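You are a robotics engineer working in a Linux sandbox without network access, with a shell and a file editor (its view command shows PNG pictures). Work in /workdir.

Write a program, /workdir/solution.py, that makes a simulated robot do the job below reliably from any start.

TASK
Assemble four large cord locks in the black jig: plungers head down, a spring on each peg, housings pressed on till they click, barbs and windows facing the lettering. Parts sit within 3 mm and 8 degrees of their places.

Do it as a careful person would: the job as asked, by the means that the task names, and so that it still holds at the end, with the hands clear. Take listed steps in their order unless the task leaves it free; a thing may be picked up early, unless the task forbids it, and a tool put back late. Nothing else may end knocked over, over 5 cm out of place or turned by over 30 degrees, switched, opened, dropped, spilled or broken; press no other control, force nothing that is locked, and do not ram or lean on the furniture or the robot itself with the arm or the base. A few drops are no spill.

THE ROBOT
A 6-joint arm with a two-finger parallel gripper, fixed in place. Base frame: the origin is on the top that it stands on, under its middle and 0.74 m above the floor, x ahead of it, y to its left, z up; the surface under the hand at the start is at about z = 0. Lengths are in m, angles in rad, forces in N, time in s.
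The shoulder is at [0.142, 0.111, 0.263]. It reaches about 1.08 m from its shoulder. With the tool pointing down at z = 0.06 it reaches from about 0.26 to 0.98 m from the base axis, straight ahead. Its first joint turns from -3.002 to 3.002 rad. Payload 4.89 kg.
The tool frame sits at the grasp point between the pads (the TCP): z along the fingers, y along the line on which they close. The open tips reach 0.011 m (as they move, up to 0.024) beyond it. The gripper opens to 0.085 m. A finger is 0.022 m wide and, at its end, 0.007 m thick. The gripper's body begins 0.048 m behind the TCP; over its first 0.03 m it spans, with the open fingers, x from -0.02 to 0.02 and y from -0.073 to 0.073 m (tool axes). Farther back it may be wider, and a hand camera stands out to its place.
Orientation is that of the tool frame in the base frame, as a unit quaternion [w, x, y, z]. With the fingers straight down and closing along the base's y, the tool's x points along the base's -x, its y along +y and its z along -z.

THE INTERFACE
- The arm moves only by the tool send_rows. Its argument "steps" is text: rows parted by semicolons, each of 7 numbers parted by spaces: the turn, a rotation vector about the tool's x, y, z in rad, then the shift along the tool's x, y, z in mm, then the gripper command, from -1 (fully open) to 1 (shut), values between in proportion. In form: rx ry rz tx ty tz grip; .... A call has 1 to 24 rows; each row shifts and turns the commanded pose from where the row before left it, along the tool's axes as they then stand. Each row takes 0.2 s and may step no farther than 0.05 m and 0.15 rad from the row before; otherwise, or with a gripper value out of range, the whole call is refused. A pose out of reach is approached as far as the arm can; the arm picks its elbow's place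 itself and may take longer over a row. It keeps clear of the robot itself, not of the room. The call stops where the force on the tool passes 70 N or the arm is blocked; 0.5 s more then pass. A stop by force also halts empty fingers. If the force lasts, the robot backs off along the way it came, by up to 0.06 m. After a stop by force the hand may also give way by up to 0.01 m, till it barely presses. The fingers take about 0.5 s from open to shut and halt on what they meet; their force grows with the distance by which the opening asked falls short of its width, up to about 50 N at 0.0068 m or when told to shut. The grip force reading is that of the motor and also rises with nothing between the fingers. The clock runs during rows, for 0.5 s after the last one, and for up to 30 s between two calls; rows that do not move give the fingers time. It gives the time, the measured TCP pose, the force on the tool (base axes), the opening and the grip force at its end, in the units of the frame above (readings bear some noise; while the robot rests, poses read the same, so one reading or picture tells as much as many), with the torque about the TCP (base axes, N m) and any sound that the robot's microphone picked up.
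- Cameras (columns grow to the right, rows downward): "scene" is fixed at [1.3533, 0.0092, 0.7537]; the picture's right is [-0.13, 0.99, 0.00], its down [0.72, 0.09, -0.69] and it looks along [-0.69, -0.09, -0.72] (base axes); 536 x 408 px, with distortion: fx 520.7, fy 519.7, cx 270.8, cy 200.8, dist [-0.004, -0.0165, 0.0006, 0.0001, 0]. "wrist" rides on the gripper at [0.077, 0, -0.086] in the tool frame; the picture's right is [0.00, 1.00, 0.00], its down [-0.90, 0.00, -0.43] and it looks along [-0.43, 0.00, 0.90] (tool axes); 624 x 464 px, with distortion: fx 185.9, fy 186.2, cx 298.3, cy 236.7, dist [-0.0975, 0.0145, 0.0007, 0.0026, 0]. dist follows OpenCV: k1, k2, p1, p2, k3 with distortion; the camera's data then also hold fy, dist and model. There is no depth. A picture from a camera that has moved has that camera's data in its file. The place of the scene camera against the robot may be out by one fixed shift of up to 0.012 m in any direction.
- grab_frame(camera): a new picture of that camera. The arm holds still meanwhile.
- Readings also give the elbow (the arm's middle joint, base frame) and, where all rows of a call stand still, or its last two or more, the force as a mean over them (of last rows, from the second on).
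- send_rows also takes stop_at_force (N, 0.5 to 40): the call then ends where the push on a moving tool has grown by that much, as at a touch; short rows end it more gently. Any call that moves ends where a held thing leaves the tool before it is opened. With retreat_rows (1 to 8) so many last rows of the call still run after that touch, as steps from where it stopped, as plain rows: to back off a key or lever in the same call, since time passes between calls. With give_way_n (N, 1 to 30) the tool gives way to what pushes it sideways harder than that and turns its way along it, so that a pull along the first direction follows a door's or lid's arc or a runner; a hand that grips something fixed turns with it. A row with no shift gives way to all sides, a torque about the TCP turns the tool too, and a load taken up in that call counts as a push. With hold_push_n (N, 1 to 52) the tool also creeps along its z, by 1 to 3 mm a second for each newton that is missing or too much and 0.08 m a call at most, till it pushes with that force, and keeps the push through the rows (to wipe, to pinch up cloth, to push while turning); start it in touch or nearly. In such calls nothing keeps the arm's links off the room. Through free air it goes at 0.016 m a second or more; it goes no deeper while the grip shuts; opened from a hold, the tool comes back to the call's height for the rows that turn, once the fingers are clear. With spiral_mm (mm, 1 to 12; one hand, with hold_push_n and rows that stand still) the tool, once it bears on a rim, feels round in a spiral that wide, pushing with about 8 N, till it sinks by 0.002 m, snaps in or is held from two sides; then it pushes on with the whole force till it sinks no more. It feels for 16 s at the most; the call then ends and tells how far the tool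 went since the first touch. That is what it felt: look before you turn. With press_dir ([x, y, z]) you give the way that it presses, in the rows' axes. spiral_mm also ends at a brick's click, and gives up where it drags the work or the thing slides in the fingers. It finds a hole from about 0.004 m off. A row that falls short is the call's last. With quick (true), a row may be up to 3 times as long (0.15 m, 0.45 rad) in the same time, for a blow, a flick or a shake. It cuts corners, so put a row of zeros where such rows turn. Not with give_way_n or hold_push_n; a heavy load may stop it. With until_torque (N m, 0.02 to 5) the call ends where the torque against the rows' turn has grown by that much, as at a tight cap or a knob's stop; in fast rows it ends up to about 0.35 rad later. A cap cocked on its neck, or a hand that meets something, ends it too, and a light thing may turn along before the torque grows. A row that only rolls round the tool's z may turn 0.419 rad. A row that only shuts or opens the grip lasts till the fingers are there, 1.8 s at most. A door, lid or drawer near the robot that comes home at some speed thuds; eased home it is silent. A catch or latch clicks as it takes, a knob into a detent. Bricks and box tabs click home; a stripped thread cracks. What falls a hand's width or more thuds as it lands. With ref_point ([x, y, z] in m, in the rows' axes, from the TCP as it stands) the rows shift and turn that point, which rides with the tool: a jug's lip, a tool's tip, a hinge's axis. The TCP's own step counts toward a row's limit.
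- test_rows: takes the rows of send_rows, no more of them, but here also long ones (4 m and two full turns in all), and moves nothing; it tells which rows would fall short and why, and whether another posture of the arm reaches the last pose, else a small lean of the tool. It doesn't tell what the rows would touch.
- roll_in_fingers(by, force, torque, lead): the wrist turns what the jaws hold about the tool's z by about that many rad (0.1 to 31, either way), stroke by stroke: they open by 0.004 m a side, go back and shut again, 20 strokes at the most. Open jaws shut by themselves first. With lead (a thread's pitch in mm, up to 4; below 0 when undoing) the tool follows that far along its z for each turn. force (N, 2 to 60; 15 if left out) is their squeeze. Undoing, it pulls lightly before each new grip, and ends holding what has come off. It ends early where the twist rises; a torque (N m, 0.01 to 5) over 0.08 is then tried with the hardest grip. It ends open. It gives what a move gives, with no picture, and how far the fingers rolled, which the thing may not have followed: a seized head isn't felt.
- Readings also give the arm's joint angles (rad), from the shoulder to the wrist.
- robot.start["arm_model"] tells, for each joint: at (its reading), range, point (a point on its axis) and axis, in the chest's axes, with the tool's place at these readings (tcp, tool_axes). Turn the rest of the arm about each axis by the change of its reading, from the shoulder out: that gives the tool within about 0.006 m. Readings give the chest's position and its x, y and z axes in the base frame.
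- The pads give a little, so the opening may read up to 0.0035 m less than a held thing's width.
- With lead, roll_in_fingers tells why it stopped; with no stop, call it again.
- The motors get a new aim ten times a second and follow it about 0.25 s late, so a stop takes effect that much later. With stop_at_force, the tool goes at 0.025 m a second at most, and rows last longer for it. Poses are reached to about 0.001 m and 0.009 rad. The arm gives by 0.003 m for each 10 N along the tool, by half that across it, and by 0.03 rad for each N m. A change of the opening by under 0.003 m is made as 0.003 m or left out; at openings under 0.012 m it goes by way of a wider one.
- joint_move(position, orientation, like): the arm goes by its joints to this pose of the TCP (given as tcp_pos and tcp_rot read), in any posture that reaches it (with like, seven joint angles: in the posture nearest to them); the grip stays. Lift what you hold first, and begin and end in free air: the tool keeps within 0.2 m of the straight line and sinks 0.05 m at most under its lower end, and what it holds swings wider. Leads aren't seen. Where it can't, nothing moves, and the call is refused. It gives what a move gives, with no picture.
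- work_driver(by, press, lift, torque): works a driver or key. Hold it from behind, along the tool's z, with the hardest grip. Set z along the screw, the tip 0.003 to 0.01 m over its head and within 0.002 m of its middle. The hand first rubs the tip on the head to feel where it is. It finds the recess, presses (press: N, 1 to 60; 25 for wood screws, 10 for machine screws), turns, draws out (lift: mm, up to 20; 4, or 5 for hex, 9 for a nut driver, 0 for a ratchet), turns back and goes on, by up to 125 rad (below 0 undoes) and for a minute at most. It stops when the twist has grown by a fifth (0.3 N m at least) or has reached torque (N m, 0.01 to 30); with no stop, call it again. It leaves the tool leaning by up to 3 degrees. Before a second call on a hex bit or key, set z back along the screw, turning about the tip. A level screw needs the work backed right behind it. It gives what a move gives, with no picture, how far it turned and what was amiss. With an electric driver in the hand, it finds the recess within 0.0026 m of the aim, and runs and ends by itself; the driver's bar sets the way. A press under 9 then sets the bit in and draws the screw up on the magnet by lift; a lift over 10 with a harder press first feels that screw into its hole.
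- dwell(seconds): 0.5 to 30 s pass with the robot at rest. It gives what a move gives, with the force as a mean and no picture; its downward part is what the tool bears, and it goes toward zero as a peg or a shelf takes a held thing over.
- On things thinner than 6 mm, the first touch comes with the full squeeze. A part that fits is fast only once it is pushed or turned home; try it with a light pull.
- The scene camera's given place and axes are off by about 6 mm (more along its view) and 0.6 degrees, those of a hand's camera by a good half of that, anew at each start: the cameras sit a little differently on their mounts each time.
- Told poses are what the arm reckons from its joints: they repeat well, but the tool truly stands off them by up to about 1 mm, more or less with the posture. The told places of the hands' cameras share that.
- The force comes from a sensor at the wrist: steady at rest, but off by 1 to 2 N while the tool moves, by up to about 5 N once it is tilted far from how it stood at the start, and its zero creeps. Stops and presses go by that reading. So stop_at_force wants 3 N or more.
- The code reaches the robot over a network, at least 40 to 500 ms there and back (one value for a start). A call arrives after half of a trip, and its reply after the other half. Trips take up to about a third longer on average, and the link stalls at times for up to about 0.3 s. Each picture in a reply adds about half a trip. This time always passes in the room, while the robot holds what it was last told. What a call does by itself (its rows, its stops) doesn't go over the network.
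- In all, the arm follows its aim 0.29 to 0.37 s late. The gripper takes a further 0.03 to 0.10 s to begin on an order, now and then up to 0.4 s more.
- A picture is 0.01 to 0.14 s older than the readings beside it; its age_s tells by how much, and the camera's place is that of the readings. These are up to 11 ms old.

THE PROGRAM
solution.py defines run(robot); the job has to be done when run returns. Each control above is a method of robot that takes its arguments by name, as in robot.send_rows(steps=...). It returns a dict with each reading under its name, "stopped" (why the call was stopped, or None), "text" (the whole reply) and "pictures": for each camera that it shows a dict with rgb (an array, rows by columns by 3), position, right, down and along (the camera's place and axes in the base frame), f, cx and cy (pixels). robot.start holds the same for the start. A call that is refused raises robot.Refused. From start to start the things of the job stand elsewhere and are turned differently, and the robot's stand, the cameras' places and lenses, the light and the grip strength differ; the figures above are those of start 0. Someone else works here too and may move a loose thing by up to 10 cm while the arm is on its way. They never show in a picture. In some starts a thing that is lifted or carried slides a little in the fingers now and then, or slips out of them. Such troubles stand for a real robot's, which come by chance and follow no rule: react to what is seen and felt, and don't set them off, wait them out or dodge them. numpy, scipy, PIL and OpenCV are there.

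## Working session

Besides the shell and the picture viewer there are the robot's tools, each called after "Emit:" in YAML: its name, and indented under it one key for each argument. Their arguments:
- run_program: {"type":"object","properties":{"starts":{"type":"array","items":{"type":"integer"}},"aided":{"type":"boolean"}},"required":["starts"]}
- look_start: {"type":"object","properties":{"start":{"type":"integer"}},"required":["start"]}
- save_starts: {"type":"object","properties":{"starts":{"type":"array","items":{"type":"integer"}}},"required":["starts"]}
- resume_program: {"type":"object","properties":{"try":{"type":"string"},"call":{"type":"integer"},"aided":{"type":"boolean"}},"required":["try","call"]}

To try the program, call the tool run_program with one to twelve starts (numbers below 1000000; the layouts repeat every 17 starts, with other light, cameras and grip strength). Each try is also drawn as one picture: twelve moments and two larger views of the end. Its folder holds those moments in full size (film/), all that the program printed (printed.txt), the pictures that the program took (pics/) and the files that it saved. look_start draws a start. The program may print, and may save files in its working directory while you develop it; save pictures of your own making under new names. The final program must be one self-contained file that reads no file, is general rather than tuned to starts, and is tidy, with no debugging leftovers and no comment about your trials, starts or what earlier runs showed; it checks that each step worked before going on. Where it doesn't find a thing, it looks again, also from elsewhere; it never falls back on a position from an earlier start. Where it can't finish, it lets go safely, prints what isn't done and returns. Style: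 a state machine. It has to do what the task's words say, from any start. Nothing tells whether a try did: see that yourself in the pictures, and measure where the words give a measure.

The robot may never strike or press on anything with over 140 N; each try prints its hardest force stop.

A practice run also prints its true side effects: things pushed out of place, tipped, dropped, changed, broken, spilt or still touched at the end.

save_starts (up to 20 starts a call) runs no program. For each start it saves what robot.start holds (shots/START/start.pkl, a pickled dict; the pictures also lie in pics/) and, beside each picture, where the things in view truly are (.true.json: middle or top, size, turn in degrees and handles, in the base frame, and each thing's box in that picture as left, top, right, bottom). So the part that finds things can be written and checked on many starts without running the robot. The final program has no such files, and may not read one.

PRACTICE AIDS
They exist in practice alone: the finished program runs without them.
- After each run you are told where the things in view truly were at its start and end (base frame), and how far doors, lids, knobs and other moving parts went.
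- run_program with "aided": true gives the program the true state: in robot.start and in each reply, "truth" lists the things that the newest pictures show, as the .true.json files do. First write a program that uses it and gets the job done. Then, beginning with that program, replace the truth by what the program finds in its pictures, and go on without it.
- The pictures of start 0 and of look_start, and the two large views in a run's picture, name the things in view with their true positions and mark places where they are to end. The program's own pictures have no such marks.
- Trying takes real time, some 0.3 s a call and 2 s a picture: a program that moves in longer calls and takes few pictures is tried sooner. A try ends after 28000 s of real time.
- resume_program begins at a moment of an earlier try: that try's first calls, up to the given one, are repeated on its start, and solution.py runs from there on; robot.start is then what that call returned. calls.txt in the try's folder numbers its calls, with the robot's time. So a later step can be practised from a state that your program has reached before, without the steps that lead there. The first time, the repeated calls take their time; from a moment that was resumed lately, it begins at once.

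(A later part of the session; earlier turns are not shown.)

```bash
cd /workdir && cat src/a_geometry.py src/b_arm.py src/c_view.py
```

```text
"""Assembles four cord locks in the jig: plungers, then springs, then housings.

Lengths are in metres; a pose is a 4 x 4 matrix in the robot's base frame.
"""
from dataclasses import dataclass
from enum import Enum, auto
from functools import cached_property, lru_cache
from itertools import product
from typing import Callable

import cv2
import numpy as np
from scipy import ndimage
from scipy.optimize import least_squares
from scipy.spatial import cKDTree
from scipy.spatial.transform import Rotation

MM = 0.001
DEG = np.pi / 180
EX, EY, EZ = np.eye(3)


# ---------------------------------------------------------------- geometry

def unit(v):
    v = np.asarray(v, float)
    return v / np.maximum(np.sqrt(np.einsum("...i,...i", v, v)), 1e-12)[..., None]


def wrap(angle):
    return (angle + np.pi) % (2 * np.pi) - np.pi


def shift(x=0.0, y=0.0, z=0.0):
    pose = np.eye(4)
    pose[:3, 3] = x, y, z
    return pose


def turn(rotvec):
    pose = np.eye(4)
    pose[:3, :3] = cv2.Rodrigues(np.asarray(rotvec, float))[0]
    return pose


def frame(axes, origin):
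    pose = np.eye(4)
    pose[:3, :3], pose[:3, 3] = axes, origin
    return pose


def inverse(pose):
    return frame(pose[:3, :3].T, -pose[:3, 3] @ pose[:3, :3])


def carry(pose, points):
    return np.asarray(points, float) @ pose[:3, :3].T + pose[:3, 3]


def rotvec_of(matrix):
    return Rotation.from_matrix(matrix[:3, :3]).as_rotvec()


def nudge(pose, step):
    """The pose turned about its own origin by step[3:] and shifted by step[:3]."""
    return frame(turn(step[3:])[:3, :3] @ pose[:3, :3], pose[:3, 3] + step[:3])


def raised(pose, height):
    return shift(0, 0, height) @ pose


def gap(start, end):
    """The step that nudges one pose onto another."""
    return np.r_[end[:3, 3] - start[:3, 3], rotvec_of(end[:3, :3] @ start[:3, :3].T)]


def heading(pose):
    return np.arctan2(pose[1, 0], pose[0, 0])


def slant(direction):
    """The angle from the vertical."""
    return np.arccos(np.clip(direction[2], -1, 1))


def on_table(x, y, yaw, z=0.0):
    return shift(x, y, z) @ turn(EZ * yaw)


def tool_pose(position, yaw, tilt=0.0):
    """Fingers down, the camera looking towards yaw; a tilt swings the fingers that way too."""
    return shift(*position) @ turn(EZ * yaw) @ turn(EY * (np.pi - tilt))


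class Box:
    def __init__(self, pose, low, high):
        low, high = np.asarray(low, float), np.asarray(high, float)
        self.pose = pose @ shift(*(low + high) / 2)
        self.half = np.abs(high - low) / 2

    def local(self, points):
        return (points - self.pose[:3, 3]) @ self.pose[:3, :3]

    def corners(self):
        return carry(self.pose, (np.indices((2, 2, 2)).reshape(3, -1).T * 2 - 1) * self.half)

    def distance(self, points):
        x, y, z = (np.abs(along) - half for along, half in zip(np.moveaxis(self.local(points), -1, 0), self.half))
        outside = np.sqrt(np.maximum(x, 0) ** 2 + np.maximum(y, 0) ** 2 + np.maximum(z, 0) ** 2)
        return outside + np.minimum(np.maximum(np.maximum(x, y), z), 0)

    def hides(self, eye, points):
        """Which of the points lie behind or in the box, seen from the eye."""
        enter, leave = 0.0, 1.0
        for start, end, half in zip(self.local(eye), np.moveaxis(self.local(points), -1, 0), self.half):
            way = end - start + 1e-12
            a, b = (-half - start) / way, (half - start) / way
            enter, leave = np.maximum(enter, np.minimum(a, b)), np.minimum(leave, np.maximum(a, b))
        return enter < leave


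# ---------------------------------------------------------------- the arm

FULL_OPENING = 0.085
CAMERA_IN_TOOL = shift(0.077, 0.0, -0.086) @ turn(-EY * 0.4449) @ turn(EZ * np.pi / 2)


def tip_reach(opening):
    """How far the fingertips stand beyond the TCP: they swing forward as they close."""
    return np.interp(opening, [0.0, 0.02, 0.045, 0.06, 0.075, 0.085], [0.0243, 0.024, 0.0218, 0.019, 0.015, 0.0113])


def hand_boxes(tool, opening, margin=0.0):
    """The pads, the links behind them and the palm."""
    inner, tip = opening / 2, tip_reach(opening)
    spans = [((0.020, -0.040, -0.150), (0.040, -0.047))]
    for side in (1, -1):
        spans += [((0.011, side * inner, tip - 0.0375), (side * (inner + 0.007), tip)),
                  ((0.0135, side * (inner + 0.003), tip - 0.050), (side * (inner + 0.015), tip - 0.014)),
                  ((0.020, side * (inner / 2 + 0.005), -0.095), (side * (inner * 0.55 + 0.050), tip - 0.040))]
    boxes = [Box(tool, (-x, y0, z0), (x, y1, z1)) for (x, y0, z0), (y1, z1) in spans]
    for box in boxes:
        box.half += margin
    return boxes


@lru_cache
def hand_bulk(opening):
    """All that can touch something, the wrist and the camera included, as boxes in the tool frame and their corners."""
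    boxes = hand_boxes(np.eye(4), opening) + [Box(np.eye(4), (-0.0375, -0.045, -0.16), (0.0375, 0.045, -0.078)),
                                              Box(np.eye(4), (0.02, -0.03, -0.125), (0.10, 0.03, -0.075))]
    return boxes, np.concatenate([box.corners() for box in boxes])


def underside(tool, opening):
    """The height of the hand's lowest point."""
    return tool[2, 3] + (hand_bulk(opening)[1] @ tool[2, :3]).min()


class Linkage:
    """Where the arm's links stand for a tool pose, in its elbow-up posture."""
    UPPER_ARM, FOREARM, SIDE_STEP, WRIST_LINK, WRIST_ACROSS, HAND = 0.425, 0.392, 0.134, 0.1, 0.127, 0.242
    ROLL_LIMIT = 3.0

    def __init__(self, start):
        self.shoulder = np.add(start["chest position"], start["arm_model"]["point"][0])

    def _wrist(self, pose):
        centre = pose[:3, 3] - self.HAND * pose[:3, 2]
        out = centre - self.shoulder
        pan = np.arctan2(out[1], out[0]) - np.arcsin(min(1.0, self.SIDE_STEP / np.hypot(*out[:2])))
        side = np.array([-np.sin(pan), np.cos(pan), 0.0])
        return centre, side, unit(np.cross(pose[:3, 2], side))

    def roll(self, pose):
        """The last joint's angle."""
        link = self._wrist(pose)[2]
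        return np.arctan2(link @ pose[:3, 1], -link @ pose[:3, 0])

    def _joints(self, pose):
        centre, side, link = self._wrist(pose)
        knuckle = centre - self.WRIST_LINK * link
        wrist = knuckle - self.WRIST_ACROSS * side
        return centre, knuckle, wrist, side

    def spare_reach(self, pose):
        centre, knuckle, wrist, _ = self._joints(pose)
        span = np.linalg.norm(wrist - self.shoulder)
        inmost = min(np.hypot(*point[:2]) for point in (pose[:3, 3], centre, knuckle))
        return min(self.UPPER_ARM + self.FOREARM - span, span - 0.25, inmost - 0.26)

    def reaches(self, pose):
        return self.spare_reach(pose) > 6 * MM and abs(self.roll(pose)) < self.ROLL_LIMIT

    def spheres(self, pose):
        """Centres and radii of spheres that cover the wrist and the forearm."""
        centre, knuckle, wrist, side = self._joints(pose)
        out = wrist - self.shoulder
        span = np.linalg.norm(out)
        along = (self.UPPER_ARM ** 2 - self.FOREARM ** 2 + span ** 2) / (2 * span)
        rise = np.sqrt(max(self.UPPER_ARM ** 2 - along ** 2, 0.0))
        elbow = self.shoulder + along * out / span + rise * unit(np.cross(out, side))
        axis, link = pose[:3, 2], unit(centre - knuckle)
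        centres = [centre + 0.08 * axis, centre + 0.04 * axis, centre, centre - 0.03 * axis,
                   centre - 0.05 * link, knuckle, knuckle - 0.03 * link, knuckle - 0.06 * side,
                   wrist, wrist - 0.02 * side]
        centres += [wrist + share * (elbow - wrist) for share in (0.12, 0.24, 0.36, 0.5)]
        return np.array(centres), np.full(len(centres), 0.05)

    def path(self, start, end):
        """Poses along a straight line; the hand rolls the way that its last joint allows."""
        swing = np.cross(start[:3, 2], end[:3, 2])
        swing = unit(swing) * np.arctan2(np.linalg.norm(swing), start[:3, 2] @ end[:3, 2])
        travel = end[:3, 3] - start[:3, 3]
        first, last = self.roll(start), self.roll(end)
        pan = np.arccos(np.clip(self._wrist(start)[1] @ self._wrist(end)[1], -1, 1))
        turning = np.linalg.norm(swing) + abs(last - first) + pan
        count = int(max(np.linalg.norm(travel) / 0.04, turning / 0.13)) + 1
        poses = []
        for share in np.arange(1, count + 1) / count:
            pose = nudge(start, share * np.r_[travel, swing])
            poses.append(pose @ turn(EZ * (first + share * (last - first) - self.roll(pose))))
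        return poses


class Arm:
    """Moves the tool by rows, and keeps track of the pose that they command."""
    FREE_STRIDE = 0.042

    def __init__(self, robot):
        self.robot = robot
        self.linkage = Linkage(robot.start)
        self.reading = robot.start
        self.aim = self.pose
        self.opening = FULL_OPENING
        self.stride = self.FREE_STRIDE
        self.snaps = 0

    @property
    def pose(self):
        w, x, y, z = self.reading["tcp_rot"]
        return frame(Rotation.from_quat([x, y, z, w]).as_matrix(), self.reading["tcp_pos"])

    @property
    def width(self):
        return self.reading["gripper_width"]

    @property
    def force(self):
        return np.array(self.reading["contact_force"])

    @property
    def fell_short(self):
        return "out of reach" in self.reading["text"]

    def _send(self, poses, **options):
        grip = float(np.clip(1 - 2 * self.opening / FULL_OPENING, -1, 1))
        rows = []
        for before, after in zip([self.aim] + poses, poses):
            step = inverse(before) @ after
            rows.append(" ".join(f"{v:.5f}" for v in (*rotvec_of(step), *step[:3, 3] / MM, grip)))
        self.reading = self.robot.send_rows(steps="; ".join(rows), **options)
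        self.snaps += "snap" in str(self.reading.get("heard"))

    def follow(self, stops, **options):
        """Runs through the poses, with rows between those that lie far apart. False if something stopped the arm."""
        poses = []
        for before, after in zip([self.aim] + stops, stops):
            step = gap(before, after)
            count = int(max(np.linalg.norm(step[:3]) / self.stride, np.linalg.norm(step[3:]) / 0.135)) + 1
            poses += [nudge(before, step * (k + 1) / count) for k in range(count)]
        for first in range(0, len(poses), 24):
            batch = poses[first:first + 24]
            self._send(batch, **options)
            if self.reading["stopped"] or self.fell_short:
                self.aim = self.pose
                return False
            miss = gap(batch[-1], self.pose)
            size = max(np.linalg.norm(miss[:3]) / MM, np.linalg.norm(miss[3:]) / 0.012)
            self.aim = nudge(batch[-1], np.interp(size, (0.6, 1.6), (0.3, 1.0)) * miss)
        return True

    def move(self, *goals, rest=1):
        poses, start = [], self.aim
        for goal in goals:
            poses += self.linkage.path(start, goal)
            start = goal
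        return self.follow(poses + [start] * rest)

    def settle(self, goal):
        """Comes down on a pose, again if need be, till the tool stands close to it."""
        for _ in range(5):
            if not self.move(raised(goal, 4 * MM), goal, rest=2):
                return False
            if np.linalg.norm(gap(self.pose, goal)[:2]) < 0.35 * MM:
                break
        return True

    def feel(self, goal, force, stride=1 * MM):
        """Creeps straight to the goal, or up to the first touch. Gives the distance that was left."""
        start, step = self.aim, gap(self.aim, goal)
        length = np.linalg.norm(step[:3])
        count = int(length / stride) + 1
        if self.follow([nudge(start, step * (k + 1) / count) for k in range(count)], stop_at_force=force):
            return 0.0
        left = gap(self.pose, goal)[:3] @ unit(step[:3])
        self.aim = nudge(goal, -step * left / length)
        return max(left, 1e-6)

    def push(self, force):
        self._send([self.aim] * 12, hold_push_n=force)
        self.aim = self.pose

    def back_off(self, direction, distance):
        """Draws the hand straight back; the first stretch takes up what it was pressed in by."""
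        start = self.aim
        for stretch in (min(distance, 0.02), distance):
            self.move(nudge(start, np.r_[direction * stretch, 0, 0, 0]))

    def set_opening(self, opening):
        self.opening = opening
        self.follow([self.aim])

    def picture(self, camera="wrist"):
        return self.robot.grab_frame(camera=camera)["pictures"][camera]


# ---------------------------------------------------------------- pictures

class Mount:
    """How the hand camera truly sits against its told place, in its own axes."""

    def __init__(self):
        self.offset = np.eye(4)

    def correct(self, step):
        self.offset = self.offset @ frame(turn(step[3:])[:3, :3], step[:3])


class View:
    """One picture with its camera, and the hand if that stands in the picture."""

    def __init__(self, picture, mount=None, opening=None):
        u, _, vt = np.linalg.svd(np.stack([picture["right"], picture["down"], picture["along"]], 1))
        self.told = frame(u @ vt, picture["position"])
        self.mount = mount or Mount()
        self.focal = np.array([picture["f"], picture.get("fy", picture["f"])])
        self.centre = np.array([picture["cx"], picture["cy"]])
        self.dist = np.asarray(picture.get("dist", np.zeros(5)), float)
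        self.rgb = np.asarray(picture["rgb"], np.float32)
        self.table = table_colour(self.rgb[:len(self.rgb) * 2 // 3:3, ::3])
        self.tool = self.told @ inverse(CAMERA_IN_TOOL)
        self.hand = [] if opening is None else hand_boxes(self.tool, opening, margin=1 * MM)
        self._channels = {}

    def channel(self, name):
        """A mix of the colours that is high on one kind of thing and low on the table, in light or shade."""
        if name not in self._channels:
            red, green, blue = np.moveaxis(self.rgb / self.table.astype(np.float32), -1, 0)
            ratio = self.table[2] / self.table[0]
            self._channels[name] = {
                "white": lambda: (blue - red) * ratio / (1 - ratio),
                "black": lambda: 1 + (ratio * blue - red) / (1 - ratio),
                "red": lambda: red - green,
                "wood": lambda: 2 * (green - blue),
                "light": lambda: self.rgb.mean(-1) / self.table[0],
                "foreign": lambda: np.hypot((blue - red) / 0.3, (green - 0.6 * red - 0.4 * blue) / 0.06) / (red + 0.1),
            }[name]().astype(np.float32)
        return self._channels[name]

    def hidden(self, points, boxes=()):
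        covered = np.zeros(points.shape[:-1], bool)
        for box in (*self.hand, *boxes):
            covered |= box.hides(self.eye, points)
        return covered

    def silhouette(self, boxes):
        """1 in the pixels that the boxes take."""
        rows, columns = self.rgb.shape[:2]
        ends = self.eye + self.rays(np.indices((columns // 3, rows // 3)).T * 3 + 1.0)
        covered = np.any([np.zeros(len(ends), bool)] + [box.hides(self.eye, ends) for box in boxes], 0)
        return cv2.resize(covered.reshape(rows // 3, -1).astype(np.float32), (columns, rows))

    @cached_property
    def unobstructed(self):
        return np.pad(1 - self.silhouette(self.hand)[3:-3, 3:-3], 3)

    def mark_specks(self, grey_boxes):
        """Makes the channel "speck": white parts, which have to be whiter in front of grey things."""
        grey = cv2.dilate(self.silhouette(grey_boxes), np.ones((3, 3), np.uint8))
        self._channels["speck"] = ramp(without_sheen(self.channel("white")) - 0.45 * grey, 0.05, 0.4)

    def mark_steel(self, known_boxes):
        """Makes the channel "steel": thin grey things on any ground; nan where known things stand."""
        scale = self.focal[0] / self.eye[2]
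        white = cv2.GaussianBlur(self.channel("white"), (0, 0), max(0.6, 0.55 * MM * scale))
        steel = ramp(cv2.morphologyEx(white, cv2.MORPH_TOPHAT, disc(5 * MM * scale)), 0.07, 0.25)
        steel = cv2.morphologyEx(steel, cv2.MORPH_CLOSE, disc(1.4 * MM * scale))
        self._channels["steel"] = np.where(self.silhouette(known_boxes) > 0.1, np.float32("nan"), steel)

    def look_up(self, channel, points, boxes=()):
        """A channel's values where these points appear; nan for those out of sight or seen at too flat an angle."""
        uv = self.project(points)
        seen = (sample(self.unobstructed, uv) > 0.9) & (unit(points - self.eye)[..., 2] < -0.5)
        flat = points.reshape(-1, 3)
        low, high = np.array([(column.min(), column.max()) for column in flat.T]).T
        for box in boxes:
            if box.distance((low + high) / 2) < np.linalg.norm(high - low) / 2 + 0.05:
                seen[seen] = ~box.hides(self.eye, points[seen])
        return np.where(seen, sample(self.channel(channel), uv), np.nan)

    @property
    def pose(self):
        return self.told @ self.mount.offset

    @property
    def eye(self):
        return self.pose[:3, 3]

    def project(self, points):
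        """Pixel coordinates of points; those behind the camera land far outside the picture."""
        pose = self.pose
        q = (points - pose[:3, 3]) @ pose[:3, :3]
        depth = np.maximum(q[..., 2], 1e-4)
        x, y = q[..., 0] / depth, q[..., 1] / depth
        r = x * x + y * y
        k1, k2, p1, p2, k3 = self.dist
        gain = 1 + r * (k1 + r * (k2 + r * k3))
        uv = np.stack([x * gain + 2 * p1 * x * y + p2 * (r + 2 * x * x),
                       y * gain + p1 * (r + 2 * y * y) + 2 * p2 * x * y], -1) * self.focal + self.centre
        corner = np.hypot(*self.rgb.shape[:2]) / 2 / self.focal[0]
        uv[r > 2.0 * corner ** 2] = -1000.0
        return uv

    def rays(self, pixels):
        matrix = np.array([[self.focal[0], 0, self.centre[0]], [0, self.focal[1], self.centre[1]], [0, 0, 1]])
        flat = cv2.undistortPointsIter(np.asarray(pixels, float).reshape(-1, 1, 2), matrix, self.dist,
                                       None, None, (cv2.TERM_CRITERIA_COUNT, 40, 0))[:, 0]
        return unit(np.c_[flat, np.ones(len(flat))] @ self.pose[:3, :3].T)

    def framed(self, uv, margin=3):
        rows, columns = self.rgb.shape[:2]
        return ((uv[..., 0] >= margin) & (uv[..., 0] < columns - margin)
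                & (uv[..., 1] >= margin) & (uv[..., 1] < rows - margin))


def sample(image, uv):
    """Bilinear values of an image at pixel coordinates of any shape."""
    flat = uv.reshape(-1, 2).astype(np.float32)
    count = len(flat)
    flat = np.pad(flat, ((0, -count % 1024 + 1024 * (count == 0)), (0, 0))).reshape(-1, 1024, 2)
    values = cv2.remap(image, flat, None, cv2.INTER_LINEAR, borderMode=cv2.BORDER_REPLICATE)
    return values.reshape(-1, *image.shape[2:])[:count].reshape(uv.shape[:-1] + image.shape[2:])


class Plan:
    """A regular grid of points on a level plane."""

    def __init__(self, pose, low, high, pitch):
        self.pose, self.low, self.pitch = pose, np.asarray(low, float), pitch
        x, y = np.meshgrid(np.arange(low[0], high[0], pitch), np.arange(low[1], high[1], pitch))
        self.shape = x.shape
        self.points = carry(pose, np.stack([x, y, 0 * x], -1))

    def at(self, height):
        return self.points + EZ * height

    def cells(self, points):
        """Column and row of points."""
        return (carry(inverse(self.pose), points)[..., :2] - self.low) / self.pitch

    def grown(self, mask, margin):
        return cv2.dilate(mask.astype(np.uint8), disc(margin / self.pitch)) > 0

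    def footprint(self, points, margin):
        """The cells under the convex hull of the points, and within a margin of it."""
        mask = np.zeros(self.shape, np.uint8)
        cv2.fillConvexPoly(mask, cv2.convexHull(np.rint(self.cells(points)).astype(np.int32)), 1)
        return self.grown(mask, margin)

    def bar_mean(self, image, yaw, length, width, along=0.0, across=0.0):
        """For each cell, the mean of the image over a rectangle laid there."""
        reach = int(np.hypot(length / 2 + abs(along), width / 2 + abs(across)) / self.pitch) + 2
        x, y = np.meshgrid(*[np.arange(-reach, reach + 1) * self.pitch] * 2)
        angle = yaw - heading(self.pose)
        a = x * np.cos(angle) + y * np.sin(angle) - along
        b = y * np.cos(angle) - x * np.sin(angle) - across
        kernel = (np.clip((length / 2 - np.abs(a)) / self.pitch + 0.5, 0, 1)
                  * np.clip((width / 2 - np.abs(b)) / self.pitch + 0.5, 0, 1))
        return cv2.filter2D(image.astype(np.float32), -1, (kernel / kernel.sum()).astype(np.float32),
                            borderType=cv2.BORDER_CONSTANT)


def disc(radius):
    return cv2.getStructuringElement(cv2.MORPH_ELLIPSE, (2 * round(radius) + 1,) * 2)


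def ramp(value, low, high):
    return np.clip((value - low) / (high - low), 0, 1)


def without_sheen(white):
    """Takes the broad gleam of the table's varnish out of the white channel."""
    small = np.clip(white[::4, ::4] * 100 + 100, 70, 130).astype(np.uint8)
    sheen = cv2.resize(cv2.medianBlur(small, 25).astype(np.float32), white.shape[::-1])
    return white - (sheen - 100) / 100


def table_colour(colours):
    """The median of those colours that could be the wooden top."""
    colours = colours.reshape(-1, 3)
    red, green, blue = colours.T
    wooden = (red > 1.15 * green) & (red < 1.9 * green) & (green > 1.1 * blue) & (red > 30)
    return np.median(colours[wooden] if wooden.sum() > 50 else colours, axis=0)


def jig_candidates(view):
    """Poses of black bars of the jig's size that have bare table around them, the likeliest first."""
    plan = Plan(np.eye(4), (-0.2, -1.0), (1.2, 1.0), 4 * MM)
    uv = view.project(plan.at(0.012))
    seen = view.framed(uv)
    colours = sample(cv2.GaussianBlur(view.rgb, (0, 0), 0.7), uv)
    table = table_colour(colours[seen])
    red, _, blue = np.moveaxis(colours / table, -1, 0)
    black = ramp(red, 0.7, 0.45) * ramp(blue / (red + 0.02), 1.0, 1.25) * seen
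    wood = ramp(blue / (red + 0.02), 1.35, 1.15) * ramp(red, 0.3, 0.5) * seen
    yaws = np.arange(0, 180, 4) * DEG
    scores = []
    for yaw in yaws:
        sides = [plan.bar_mean(wood, yaw, 0.2, 0.014, across=side) for side in (-0.042, 0.042)]
        ends = [plan.bar_mean(wood, yaw, 0.02, 0.05, along=end) for end in (-0.14, 0.14)]
        scores.append(plan.bar_mean(black, yaw, 0.21, 0.032) * np.sqrt(np.maximum(sides[0] * sides[1], 0))
                      * (0.5 + 0.25 * (ends[0] + ends[1])))
    best, which = np.max(scores, 0), np.argmax(scores, 0)
    peaks = np.argwhere((best == ndimage.maximum_filter(best, 31)) & (best > 0.15))
    peaks = sorted(map(tuple, peaks), key=lambda cell: -best[cell])[:3]
    return [(best[cell], on_table(*plan.points[cell][:2], yaws[which[cell]])) for cell in peaks]
```

```bash
cd /workdir && cat src/d_shapes.py src/e_fit.py
```

```text
# ---------------------------------------------------------------- shapes of the things

def lattice(low, high, pitch):
    """Points that fill a box evenly, its faces included."""
    axes = [np.linspace(a, b, int(np.ceil((b - a) / pitch - 1e-6)) + 1) for a, b in zip(low, high)]
    return np.stack(np.meshgrid(*axes, indexing="ij"), -1)


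def thinned(points, count):
    return points[np.random.default_rng(0).permutation(len(points))[:count]]


@dataclass
class Grip:
    """Two opposite places for the pads, in the part's own axes, and how deep and near to a pad's edge they may lie."""
    axis: np.ndarray
    width: float
    point: np.ndarray
    depths: np.ndarray
    margin: float
    cost: float = 0.0


def grip(axis, width, point, depths, margin, cost=0.0):
    return Grip(axis, width * MM, np.array(point) * MM, np.array(depths) * MM, margin * MM, cost)


@dataclass
class Mark:
    """A feature that tells a part's sides apart: it makes the bright points lighter than the dark ones."""
    bright: np.ndarray
    dark: np.ndarray
    shows_from: Callable
    threshold: float
    scale: float


class Shape:
    """A solid known by points on its sharp edges, each with the normals of the two faces that meet there."""
    channel = "white"
    contrast = 0.12

    def __init__(self):
        self.rim = np.zeros((0, 3, 3))

    def add_edge(self, start, end, first, second, spacing):
        count = max(1, round(np.linalg.norm(end - start) / spacing))
        points = start + (np.arange(count) + 0.5)[:, None] / count * (end - start)
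        normals = np.broadcast_to([first, second], (count, 2, 3))
        self.rim = np.concatenate([self.rim, np.concatenate([points[:, None], normals], 1)])

    def add_prism(self, corners, low, high, axis, spacing, caps=(True, True)):
        """The edges of a polygon drawn out along an axis; seen against the axis, the solid lies to its left."""
        ahead = np.roll(corners, -1, 0)
        normals = unit(np.cross(ahead - corners, axis))
        for a, b, normal, before in zip(corners, ahead, normals, np.roll(normals, 1, 0)):
            for wanted, level, sign in zip(caps, (low, high), (-1, 1)):
                if wanted:
                    self.add_edge(a + level * axis, b + level * axis, normal, sign * axis, spacing)
            self.add_edge(a + low * axis, a + high * axis, normal, before, spacing)

    def solid(self, points):
        return np.zeros(points.shape[:-1], bool)

    def outline(self, eye):
        """The edge points where the surface turns away from the eye, and the outward direction across the view."""
        points, first, second = self.rim.transpose(1, 0, 2)
        sight = unit(points - eye)
        a, b = (first * sight).sum(1), (second * sight).sum(1)
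        turning = a * b < 0
        points, sight = points[turning], sight[turning]
        outward = unit(np.abs(b[turning, None]) * first[turning] + np.abs(a[turning, None]) * second[turning])
        steps = np.arange(1.0, 30.0, 1.5)[:, None, None] * MM
        visible = ~self.solid(points + 0.4 * MM * outward - steps * sight).any(0)
        return points[visible], outward[visible]


class Part(Shape):
    """A part of a lock. Its origin is its middle, x runs along it, z points up as it is assembled."""
    marks = ()

    def sample_volume(self):
        """Points on its surface (skin), well inside it (core) and just outside it (shell)."""
        grid = lattice(-self.half - 5 * MM, self.half + 5 * MM, 0.5 * MM)
        inside = self.solid(grid)
        depth, height = ndimage.distance_transform_edt(inside) / 2, ndimage.distance_transform_edt(~inside) / 2
        self.spans = [(-self.half, self.half)]
        self.skin = thinned(grid[inside & (depth < 0.6)], 900)
        self.core = thinned(grid[depth >= 1.4], 48)
        self.shell = thinned(grid[(height > 2) & (height < 4)], 64)

    def upright(self):
        return [shift(0, 0, self.half[2])]

    def flat(self):
        return [shift(0, 0, self.half[1]) @ turn(EX * side * np.pi / 2) for side in (1, -1)]

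    def resting_height(self, axes):
        return -(self.skin @ axes[2]).min()

    def covers(self, eye, points):
        """Which lines of sight through these points meet the part."""
        reach = np.linalg.norm(self.half)
        sight = unit(points - eye)
        nearest = points - (points * sight).sum(-1, keepdims=True) * sight
        return self.solid(nearest + np.arange(-reach, reach, 1.5 * MM)[:, None, None] * sight).any(0)


class Plunger(Part):
    """The head is on -z, the barb on -y."""
    name = "plunger"
    half = np.array([15.8, 3.1, 10.75]) * MM
    HALF_PROFILE = [(0, -10.75), (7.5, -10.5), (13.8, -9.75), (15.3, -8.55), (15.8, -5.75), (15.8, 6.25), (14.6, 9.05),
                    (11.8, 10.75), (4.0, 10.75), (2.9, 9.45), (2.9, 2.55), (1.45, 2.55), (0.75, 13.85)]
    grips = [grip(EY, 6.5, (0, 0, 6.75), [3.5], 2.5),
             *(grip(EY, 6.5, (x, 0, 6.75), [3.5], 3, cost=0.4) for x in (-9, 9)),
             *(grip(EX, 31.6, (0, 0, z), [2, 3, 4.5], 1.75, cost=0.6) for z in (2, 4.5)),
             *(grip(EZ, 21.1, (x, 0, 0.2), [2, 3, 4.5], 2, cost=0.9) for x in (-8, 8))]
    flips = [np.eye(4), turn(EZ * np.pi)]
    looks = [[(0, -42), (0, 0), (0, 42)], [(25, 0), (0, 0)], [(-25, 0), (12, 0)]]
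    seat_height, entry, seat_play, seat_force = 26.75 * MM, 10 * MM, 1.6 * MM, 12
    search = [(0, 0), (1.2, 0), (-1.2, 0), (0, 0.9), (0, -0.9), (2.6, 0), (-2.6, 0), (0, 1.8), (0, -1.8)]

    def __init__(self):
        super().__init__()
        right = np.array(self.HALF_PROFILE)
        profile = np.r_[right, right[:0:-1] * (-1, 1)]
        angles = -np.arange(12) * np.pi / 6
        holes = [(x, 3.75) + 4.05 * np.c_[np.cos(angles), np.sin(angles)] for x in (-9, 9)]
        for loop in (profile, *holes):
            self.add_prism(np.insert(loop, 1, 0, 1) * MM, -3.0 * MM, 3.0 * MM, -EY, 1.3 * MM)
        x, _, z = self.rim[:, 0].T
        self.rim = self.rim[(np.abs(x) > 2 * MM) | (z < 0)]
        self.face = np.zeros((300, 340), np.uint8)
        cv2.fillPoly(self.face, [np.round((loop + (17, 15)) * 10).astype(np.int32) for loop in (profile, *holes)], 1)
        self.sample_volume()
        barb = lattice((-0.7, -4.1, 0), (0.7, -3.7, 0), 0.35).reshape(-1, 3) * MM
        self.marks = [Mark(barb, np.r_[barb - EX * 2.9 * MM, barb + EX * 2.9 * MM],
                           lambda to_eye: abs(to_eye[1]) < 0.07, threshold=0.15, scale=0.4)]

    def solid(self, points):
        column = np.clip(points[..., 0] / MM * 10 + 170, 0, 339).astype(int)
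        row = np.clip(points[..., 2] / MM * 10 + 150, 0, 299).astype(int)
        peg = (np.abs(points[..., 0]) < 2 * MM) & (points[..., 2] > 2.55 * MM)
        return (self.face[row, column] > 0) & (np.abs(points[..., 1]) < np.where(peg, 1.0 * MM, 3.0 * MM))


class Housing(Part):
    """A pebble with its mouth on -z and its window on -y."""
    name = "housing"
    half = np.array([21.4, 7.1, 13.85]) * MM
    SQUARENESS = (2.55, 4.5)
    HOLES, HOLE_RADIUS = (-9 * MM, 9 * MM), 4.55 * MM
    grips = [grip(EY, 13.7, (0, 0, 0), [6, 4], 4), grip(EX, 43.2, (0, 0, 0), [3, 3.5, 4.5, 6], 2.9),
             grip(EZ, 27.8, (0, 0, 0), [3, 4.5, 6], 2.9, cost=0.3)]
    flips = [np.eye(4), turn(EZ * np.pi), turn(EX * np.pi), turn(EY * np.pi)]
    looks = [[(0, -42), (0, 0), (0, 42)], [(0, 52), (0, -52)]]
    seat_height, entry, seat_play, seat_force = 38 * MM, 27 * MM, 1.8 * MM, 4
    search = [(0, 0), (2.5, 0), (-2.5, 0), (0, 1.3), (0, -1.3), (5, 0), (-5, 0)]

    def __init__(self):
        super().__init__()
        for angle in np.arange(16) * np.pi / 8:
            radial = np.array([np.cos(angle), 0, np.sin(angle)])
            for x in self.HOLES:
                for side in (1, -1):
                    point = self.on_face(*(EX * x + self.HOLE_RADIUS * radial)[::2], side)
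                    self.rim = np.concatenate([self.rim, [[point, side * EY, -radial]]])
        self.sample_volume()
        z = np.linspace(-7.5, -4, 8) * MM
        window = Mark(np.r_[self.on_face(-3 * MM, z, -1), self.on_face(3 * MM, z, -1)], self.on_face(0.0, z, -1),
                      lambda to_eye: to_eye[1] < -0.45 and abs(to_eye[0]) < 0.5, threshold=0.25, scale=0.3)
        mouth = Mark(self.on_rim(5.2, -5.2), self.on_rim(1, -1), lambda to_eye: to_eye[2] < -0.88, threshold=0.2, scale=0.4)
        lips = [Mark(self.on_rim(4.4 * side), self.on_rim(6 * side, 2.3 * side),
                     lambda to_eye, side=side: -0.88 < to_eye[2] < -0.4 and side * to_eye[1] > 0, threshold=0.12, scale=0.2)
                for side in (1, -1)]
        self.marks = [window, mouth, *lips]

    def on_rim(self, *levels):
        """Points along the side with the mouth, so many millimetres off the middle plane."""
        p, q = self.SQUARENESS
        x, y = np.array(list(product([-11, -9, -7, -5, -3, 3, 5, 7, 9, 11], levels))).T * MM
        z = ((1 - np.abs(y / self.half[1]) ** q) ** (p / q) - np.abs(x / self.half[0]) ** p) ** (1 / p)
        return np.c_[x, y, -z * self.half[2]]

    def on_face(self, x, z, side):
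        p, q = self.SQUARENESS
        radius = (np.abs(x / self.half[0]) ** p + np.abs(z / self.half[2]) ** p) ** (1 / p)
        return np.stack(np.broadcast_arrays(x, side * self.half[1] * (1 - radius ** q) ** (1 / q), z), -1)

    def solid(self, points):
        p, q = self.SQUARENESS
        x, y, z = np.moveaxis(np.abs(points / self.half).astype(np.float32), -1, 0)
        bored = np.hypot(np.abs(points[..., 0]) - self.HOLES[1], points[..., 2]) < self.HOLE_RADIUS
        return ((x ** p + z ** p) ** (q / p) + y ** q < 1) & ~bored

    def support(self, directions):
        """The points of the pebble that lie farthest in these directions."""
        p, q = (n / (n - 1) for n in self.SQUARENESS)
        x, y, z = np.moveaxis(np.abs(directions * self.half) + 1e-12, -1, 0)
        flat = (x ** p + z ** p) ** (1 / p)
        whole = (flat ** q + y ** q) ** (1 / q)
        scale = (flat / whole) ** (q - 1)
        point = np.stack([scale * (x / flat) ** (p - 1), (y / whole) ** (q - 1), scale * (z / flat) ** (p - 1)], -1)
        return point * self.half * np.sign(directions)

    def outline(self, eye):
        across = unit(np.cross(eye, np.eye(3)[np.argmin(np.abs(eye))]))
        angles = np.arange(192)[:, None] * np.pi / 96
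        outward = np.cos(angles) * across + np.sin(angles) * unit(np.cross(eye, across))
        for _ in range(3):
            points = self.support(outward)
            sight = unit(points - eye)
            outward = unit(outward - (outward * sight).sum(1, keepdims=True) * sight)
        run = np.cumsum(np.linalg.norm(points - np.roll(points, 1, 0), axis=1))
        even = np.unique(np.searchsorted(run, np.linspace(0, run[-1], 72, endpoint=False)))
        rim, face, wall = self.rim.transpose(1, 0, 2)
        sight = unit(rim - eye)
        a, b = (face * sight).sum(1), (wall * sight).sum(1)
        near = (a < -0.35) & (b > 0.05)
        into_hole = unit(b[near, None] * face[near] - a[near, None] * wall[near])
        return np.r_[points[even], rim[near]], np.r_[outward[even], into_hole]


class Spring(Part):
    name = "spring"
    half = np.array([2.2, 2.2, 9.0]) * MM
    grips = [grip(EY, 4.3, (0, 0, 5), [4, 2, 1.2], 1.1), grip(EY, 4.3, (0, 0, 7), [2, 1.2, 0.6], 0.6, cost=0.3)]
    flips = [np.eye(4), turn(EY * np.pi)]
    seat_height, entry, seat_play, seat_force = 38.5 * MM, 15 * MM, 3 * MM, 4
    search = [(0, 0), (1.3, 0), (-1.3, 0), (0, 1.2), (0, -1.2), (2.6, 0), (-2.6, 0),
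              (1.3, 1.2), (1.3, -1.2), (-1.3, 1.2), (-1.3, -1.2), (3.9, 0), (-3.9, 0)]

    def __init__(self):
        super().__init__()
        angles = np.arange(20) * np.pi / 10
        self.add_prism(np.c_[np.cos(angles), np.sin(angles), 0 * angles] * self.half[0], -self.half[2], self.half[2], EZ, 1 * MM)
        self.sample_volume()

    def solid(self, points):
        return (np.hypot(points[..., 0], points[..., 1]) < self.half[0]) & (np.abs(points[..., 2]) < self.half[2])


class Block(Shape):
    """A long box on the table, origin under its middle, with smaller boxes (low and high corner) on it."""

    def __init__(self, name, channel, tone, size, extras=(), hollows=()):
        super().__init__()
        self.name, self.channel, self.tone, self.contrast = name, channel, tone, (tone[1] - tone[0]) / 2
        self.size = np.array(size) * MM
        self.floors = np.array([size[2], *hollows]) * MM
        corners = np.array([(1, 1, 0), (-1, 1, 0), (-1, -1, 0), (1, -1, 0)]) * self.size / 2
        self.add_prism(corners, 0.0, self.size[2], EZ, 2.5 * MM, caps=(False, True))
        self.spans = [(corners[2], corners[0] + EZ * self.size[2]), *np.array(extras) * MM]
        grids = [lattice(low, high, 2 * MM) for low, high in self.spans]
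        self.skin = np.concatenate([face.reshape(-1, 3) for grid in grids
                                    for face in (grid[:, :, -1], grid[[0, -1]], grid[:, [0, -1]])])


class WoodenRack(Block):
    """Its shaded sides look like the table, so the outline is that of its top."""

    def __init__(self, name, size, extras=()):
        super().__init__(name, "wood", (0.1, 0.35), size, extras)
        self.rim = self.rim[self.rim[:, 2, 2] > 0.5]

    def outline(self, eye):
        points, side, _ = self.rim.transpose(1, 0, 2)
        outward = unit(np.cross(points - eye, np.cross(side, EZ)))
        return points, outward * np.sign((outward * side).sum(1, keepdims=True))


@dataclass(eq=False)
class Thing:
    shape: Shape
    pose: np.ndarray
    agreement: float = 0.0
    merit: float = 0.0

    @property
    def place(self):
        return self.pose[:3, 3]

    def points(self):
        return carry(self.pose, self.shape.skin)

    def boxes(self):
        return [Box(self.pose, low, high) for low, high in self.shape.spans]


SURE = 0.6
SLOTS = np.array([-78, -26, 26, 78]) * MM
SLOT_LENGTH = 33 * MM
PINS = np.array([-57, -19, 19, 57]) * MM

PLUNGER, SPRING, HOUSING = Plunger(), Spring(), Housing()
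JIG = Block("jig", "black", (0.6, 0.9), (211.6, 38.4, 22), [((-128, -12, 0), (128, 12, 5))], hollows=[16])
SPRING_RACK = Block("spring rack", "red", (0.2, 0.6), (150, 30, 14))
PLUNGER_RACK = WoodenRack("plunger rack", (184, 30, 14))
HOUSING_RACK = WoodenRack("housing rack", (210, 30, 10), [((x - 15, -3, 10), (x + 15, 3, 21)) for x in SLOTS / MM])


# ---------------------------------------------------------------- fitting shapes to pictures

@dataclass
class Edges:
    """Outline points of a shape in one view, with how far outward the picture has each edge."""
    points: np.ndarray
    outward: np.ndarray
    offset: np.ndarray
    pixel: np.ndarray
    weight: np.ndarray


def find_edges(view, shape, pose, reach, boxes=()):
    """Searches across the shape's outline, so far to either side, for the step in the picture."""
    points, outward = shape.outline(carry(inverse(pose), view.eye))
    points, outward = carry(pose, points), outward @ pose[:3, :3].T
    uv = view.project(points)
    keep = view.framed(uv, 5) & ~view.hidden(points + 0.5 * MM * outward, boxes)
    points, outward, uv = points[keep], outward[keep], uv[keep]
    if not keep.any():
        return Edges(points, outward, *np.zeros((3, 0)))
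    sight = unit(points - view.eye)
    along = unit(view.project(points + 0.2 * MM * np.cross(sight, outward)) - uv)
    stride = view.project(points + 0.2 * MM * outward) - uv
    stride -= (stride * along).sum(1, keepdims=True) * along
    pixel = 0.2 * MM / np.linalg.norm(stride, axis=1)
    span = np.maximum(reach / pixel, 1.5)
    count = int(2 * min(span.max(), 30)) + 7
    steps = np.arange(-count, count + 1) * 0.5
    line = uv[:, None] + steps[:, None] * unit(stride)[:, None]
    profile = sum(sample(view.channel(shape.channel), line + side * along[:, None]) for side in (-0.8, 0, 0.8)) / 3
    drop = -ndimage.gaussian_filter1d(profile, 1.6, axis=1, order=1, mode="nearest") * 6
    peak = (drop >= np.roll(drop, 1, 1)) & (drop >= np.roll(drop, -1, 1)) & (np.abs(steps) <= span[:, None] + 0.5)
    peak[:, [0, -1]] = False
    merit = np.where(peak, np.sqrt(np.maximum(drop, 0)) * np.exp(-0.5 * (steps / span[:, None]) ** 2), 0)
    best, rows = np.clip(merit.argmax(1), 1, 2 * count - 1), np.arange(len(points))
    left, top, right = (drop[rows, best + k] for k in (-1, 0, 1))
    place = steps[best] + 0.5 * np.clip(0.5 * (right - left) / np.maximum(2 * top - left - right, 1e-6), -1, 1)
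    weight = ramp(top, 0.5 * shape.contrast, 2 * shape.contrast) * (merit.max(1) > 0)
    return Edges(points, outward, place * pixel, pixel, weight)


def edge_equations(edges, pivot, slack):
    """Weighted rows of a least-squares problem for a nudge about the pivot."""
    noise = np.hypot(0.5 * edges.pixel, 0.15 * MM)
    weight = np.sqrt(edges.weight / (1 + (edges.offset / np.maximum(slack, 1.2 * noise)) ** 2) ** 1.5) / noise
    rows = np.c_[edges.outward, np.cross(edges.points - pivot, edges.outward)]
    return rows * weight[:, None], edges.offset * weight


def agreement(found):
    """The share of outline points that have an edge where the shape puts them."""
    hits = np.concatenate([np.minimum(2 * e.weight, 1) * np.exp(-0.5 * (e.offset / np.hypot(0.7 * e.pixel, 0.3 * MM)) ** 2)
                           for e in found])
    return float(hits.sum() / (len(hits) + 3))


def fit_pose(shape, pose, views, spread, reaches=(3, 2, 1.5, 1, 1, 1), boxes=(), anchor=None, axes=np.eye(3)):
    """Moves a shape onto its edges. It may stray from the anchor by about the spread: three shifts, three turns."""
    anchor = pose if anchor is None else anchor
    prior = np.kron(np.eye(2), axes.T) / np.asarray(spread)[:, None]
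    for reach in np.array(reaches) * MM:
        found = [find_edges(view, shape, pose, reach, boxes) for view in views]
        rows, values = zip(*(edge_equations(edges, pose[:3, 3], reach / 2.5) for edges in found))
        step = np.linalg.lstsq(np.vstack([*rows, 3 * prior]), np.concatenate([*values, 3 * prior @ gap(pose, anchor)]),
                               rcond=None)[0]
        pose = nudge(pose, step)
    return Thing(shape, pose, agreement([find_edges(view, shape, pose, 1.5 * MM, boxes) for view in views]))


def mark_contrasts(mark, pose, views, boxes):
    """The mark's contrast in each view that shows its place."""
    contrasts = []
    for view in views:
        if mark.shows_from(unit(carry(inverse(pose), view.eye))):
            bright, dark = (view.look_up("light", carry(pose, points), boxes) for points in (mark.bright, mark.dark))
            contrasts.append(np.log(bright + 0.05).mean() - np.log(dark + 0.05).mean())
    return [contrast for contrast in contrasts if np.isfinite(contrast)]


def read_marks(part, views, boxes):
    """Flips a part's pose the way that its marks tell. Gives the lead of that way over the next best."""
    votes = []
    for flip in part.shape.flips:
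        votes.append(sum(np.clip((contrast - mark.threshold) / mark.scale, -1, 2) for mark in part.shape.marks
                         for contrast in mark_contrasts(mark, part.pose @ flip, views, boxes)))
    part.pose = part.pose @ part.shape.flips[int(np.argmax(votes))]
    return np.diff(np.sort(votes))[-1]


def spread_of(sideways, upward, leaning, turning):
    return np.array([sideways * MM, sideways * MM, upward * MM, leaning * DEG, leaning * DEG, turning * DEG])


def calibrate(mount, things, views, reaches):
    """Fits the camera's place on the hand together with the poses of things, given as [shape, pose, spread]."""
    anchors = [pose for _, pose, _ in things]
    size = 6 * len(things) + 6
    for reach in np.array(reaches) * MM:
        stiffness = 1 / np.r_[[4 * MM] * 3, [0.4 * DEG] * 3]
        matrix = [np.c_[np.zeros((6, size - 6)), np.diag(stiffness)]]
        values = [stiffness * gap(mount.offset, np.eye(4))]
        for index, (shape, pose, spread) in enumerate(things):
            matrix.append(np.zeros((6, size)))
            matrix[-1][:, 6 * index:6 * index + 6] = np.diag(3 / spread)
            values.append(3 / spread * gap(pose, anchors[index]))
            for view in views:
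                edges = find_edges(view, shape, pose, reach)
                rows, offsets = edge_equations(edges, pose[:3, 3], reach / 2.5)
                matrix.append(np.zeros((len(rows), size)))
                matrix[-1][:, 6 * index:6 * index + 6] = rows
                matrix[-1][:, -6:] = -edge_equations(edges, view.eye, reach / 2.5)[0] @ np.kron(np.eye(2), view.pose[:3, :3])
                values.append(offsets)
        step = np.linalg.lstsq(np.vstack(matrix), np.concatenate(values), rcond=None)[0]
        for index, thing in enumerate(things):
            thing[1] = nudge(thing[1], step[6 * index:6 * index + 6])
        mount.correct(step[-6:])
```

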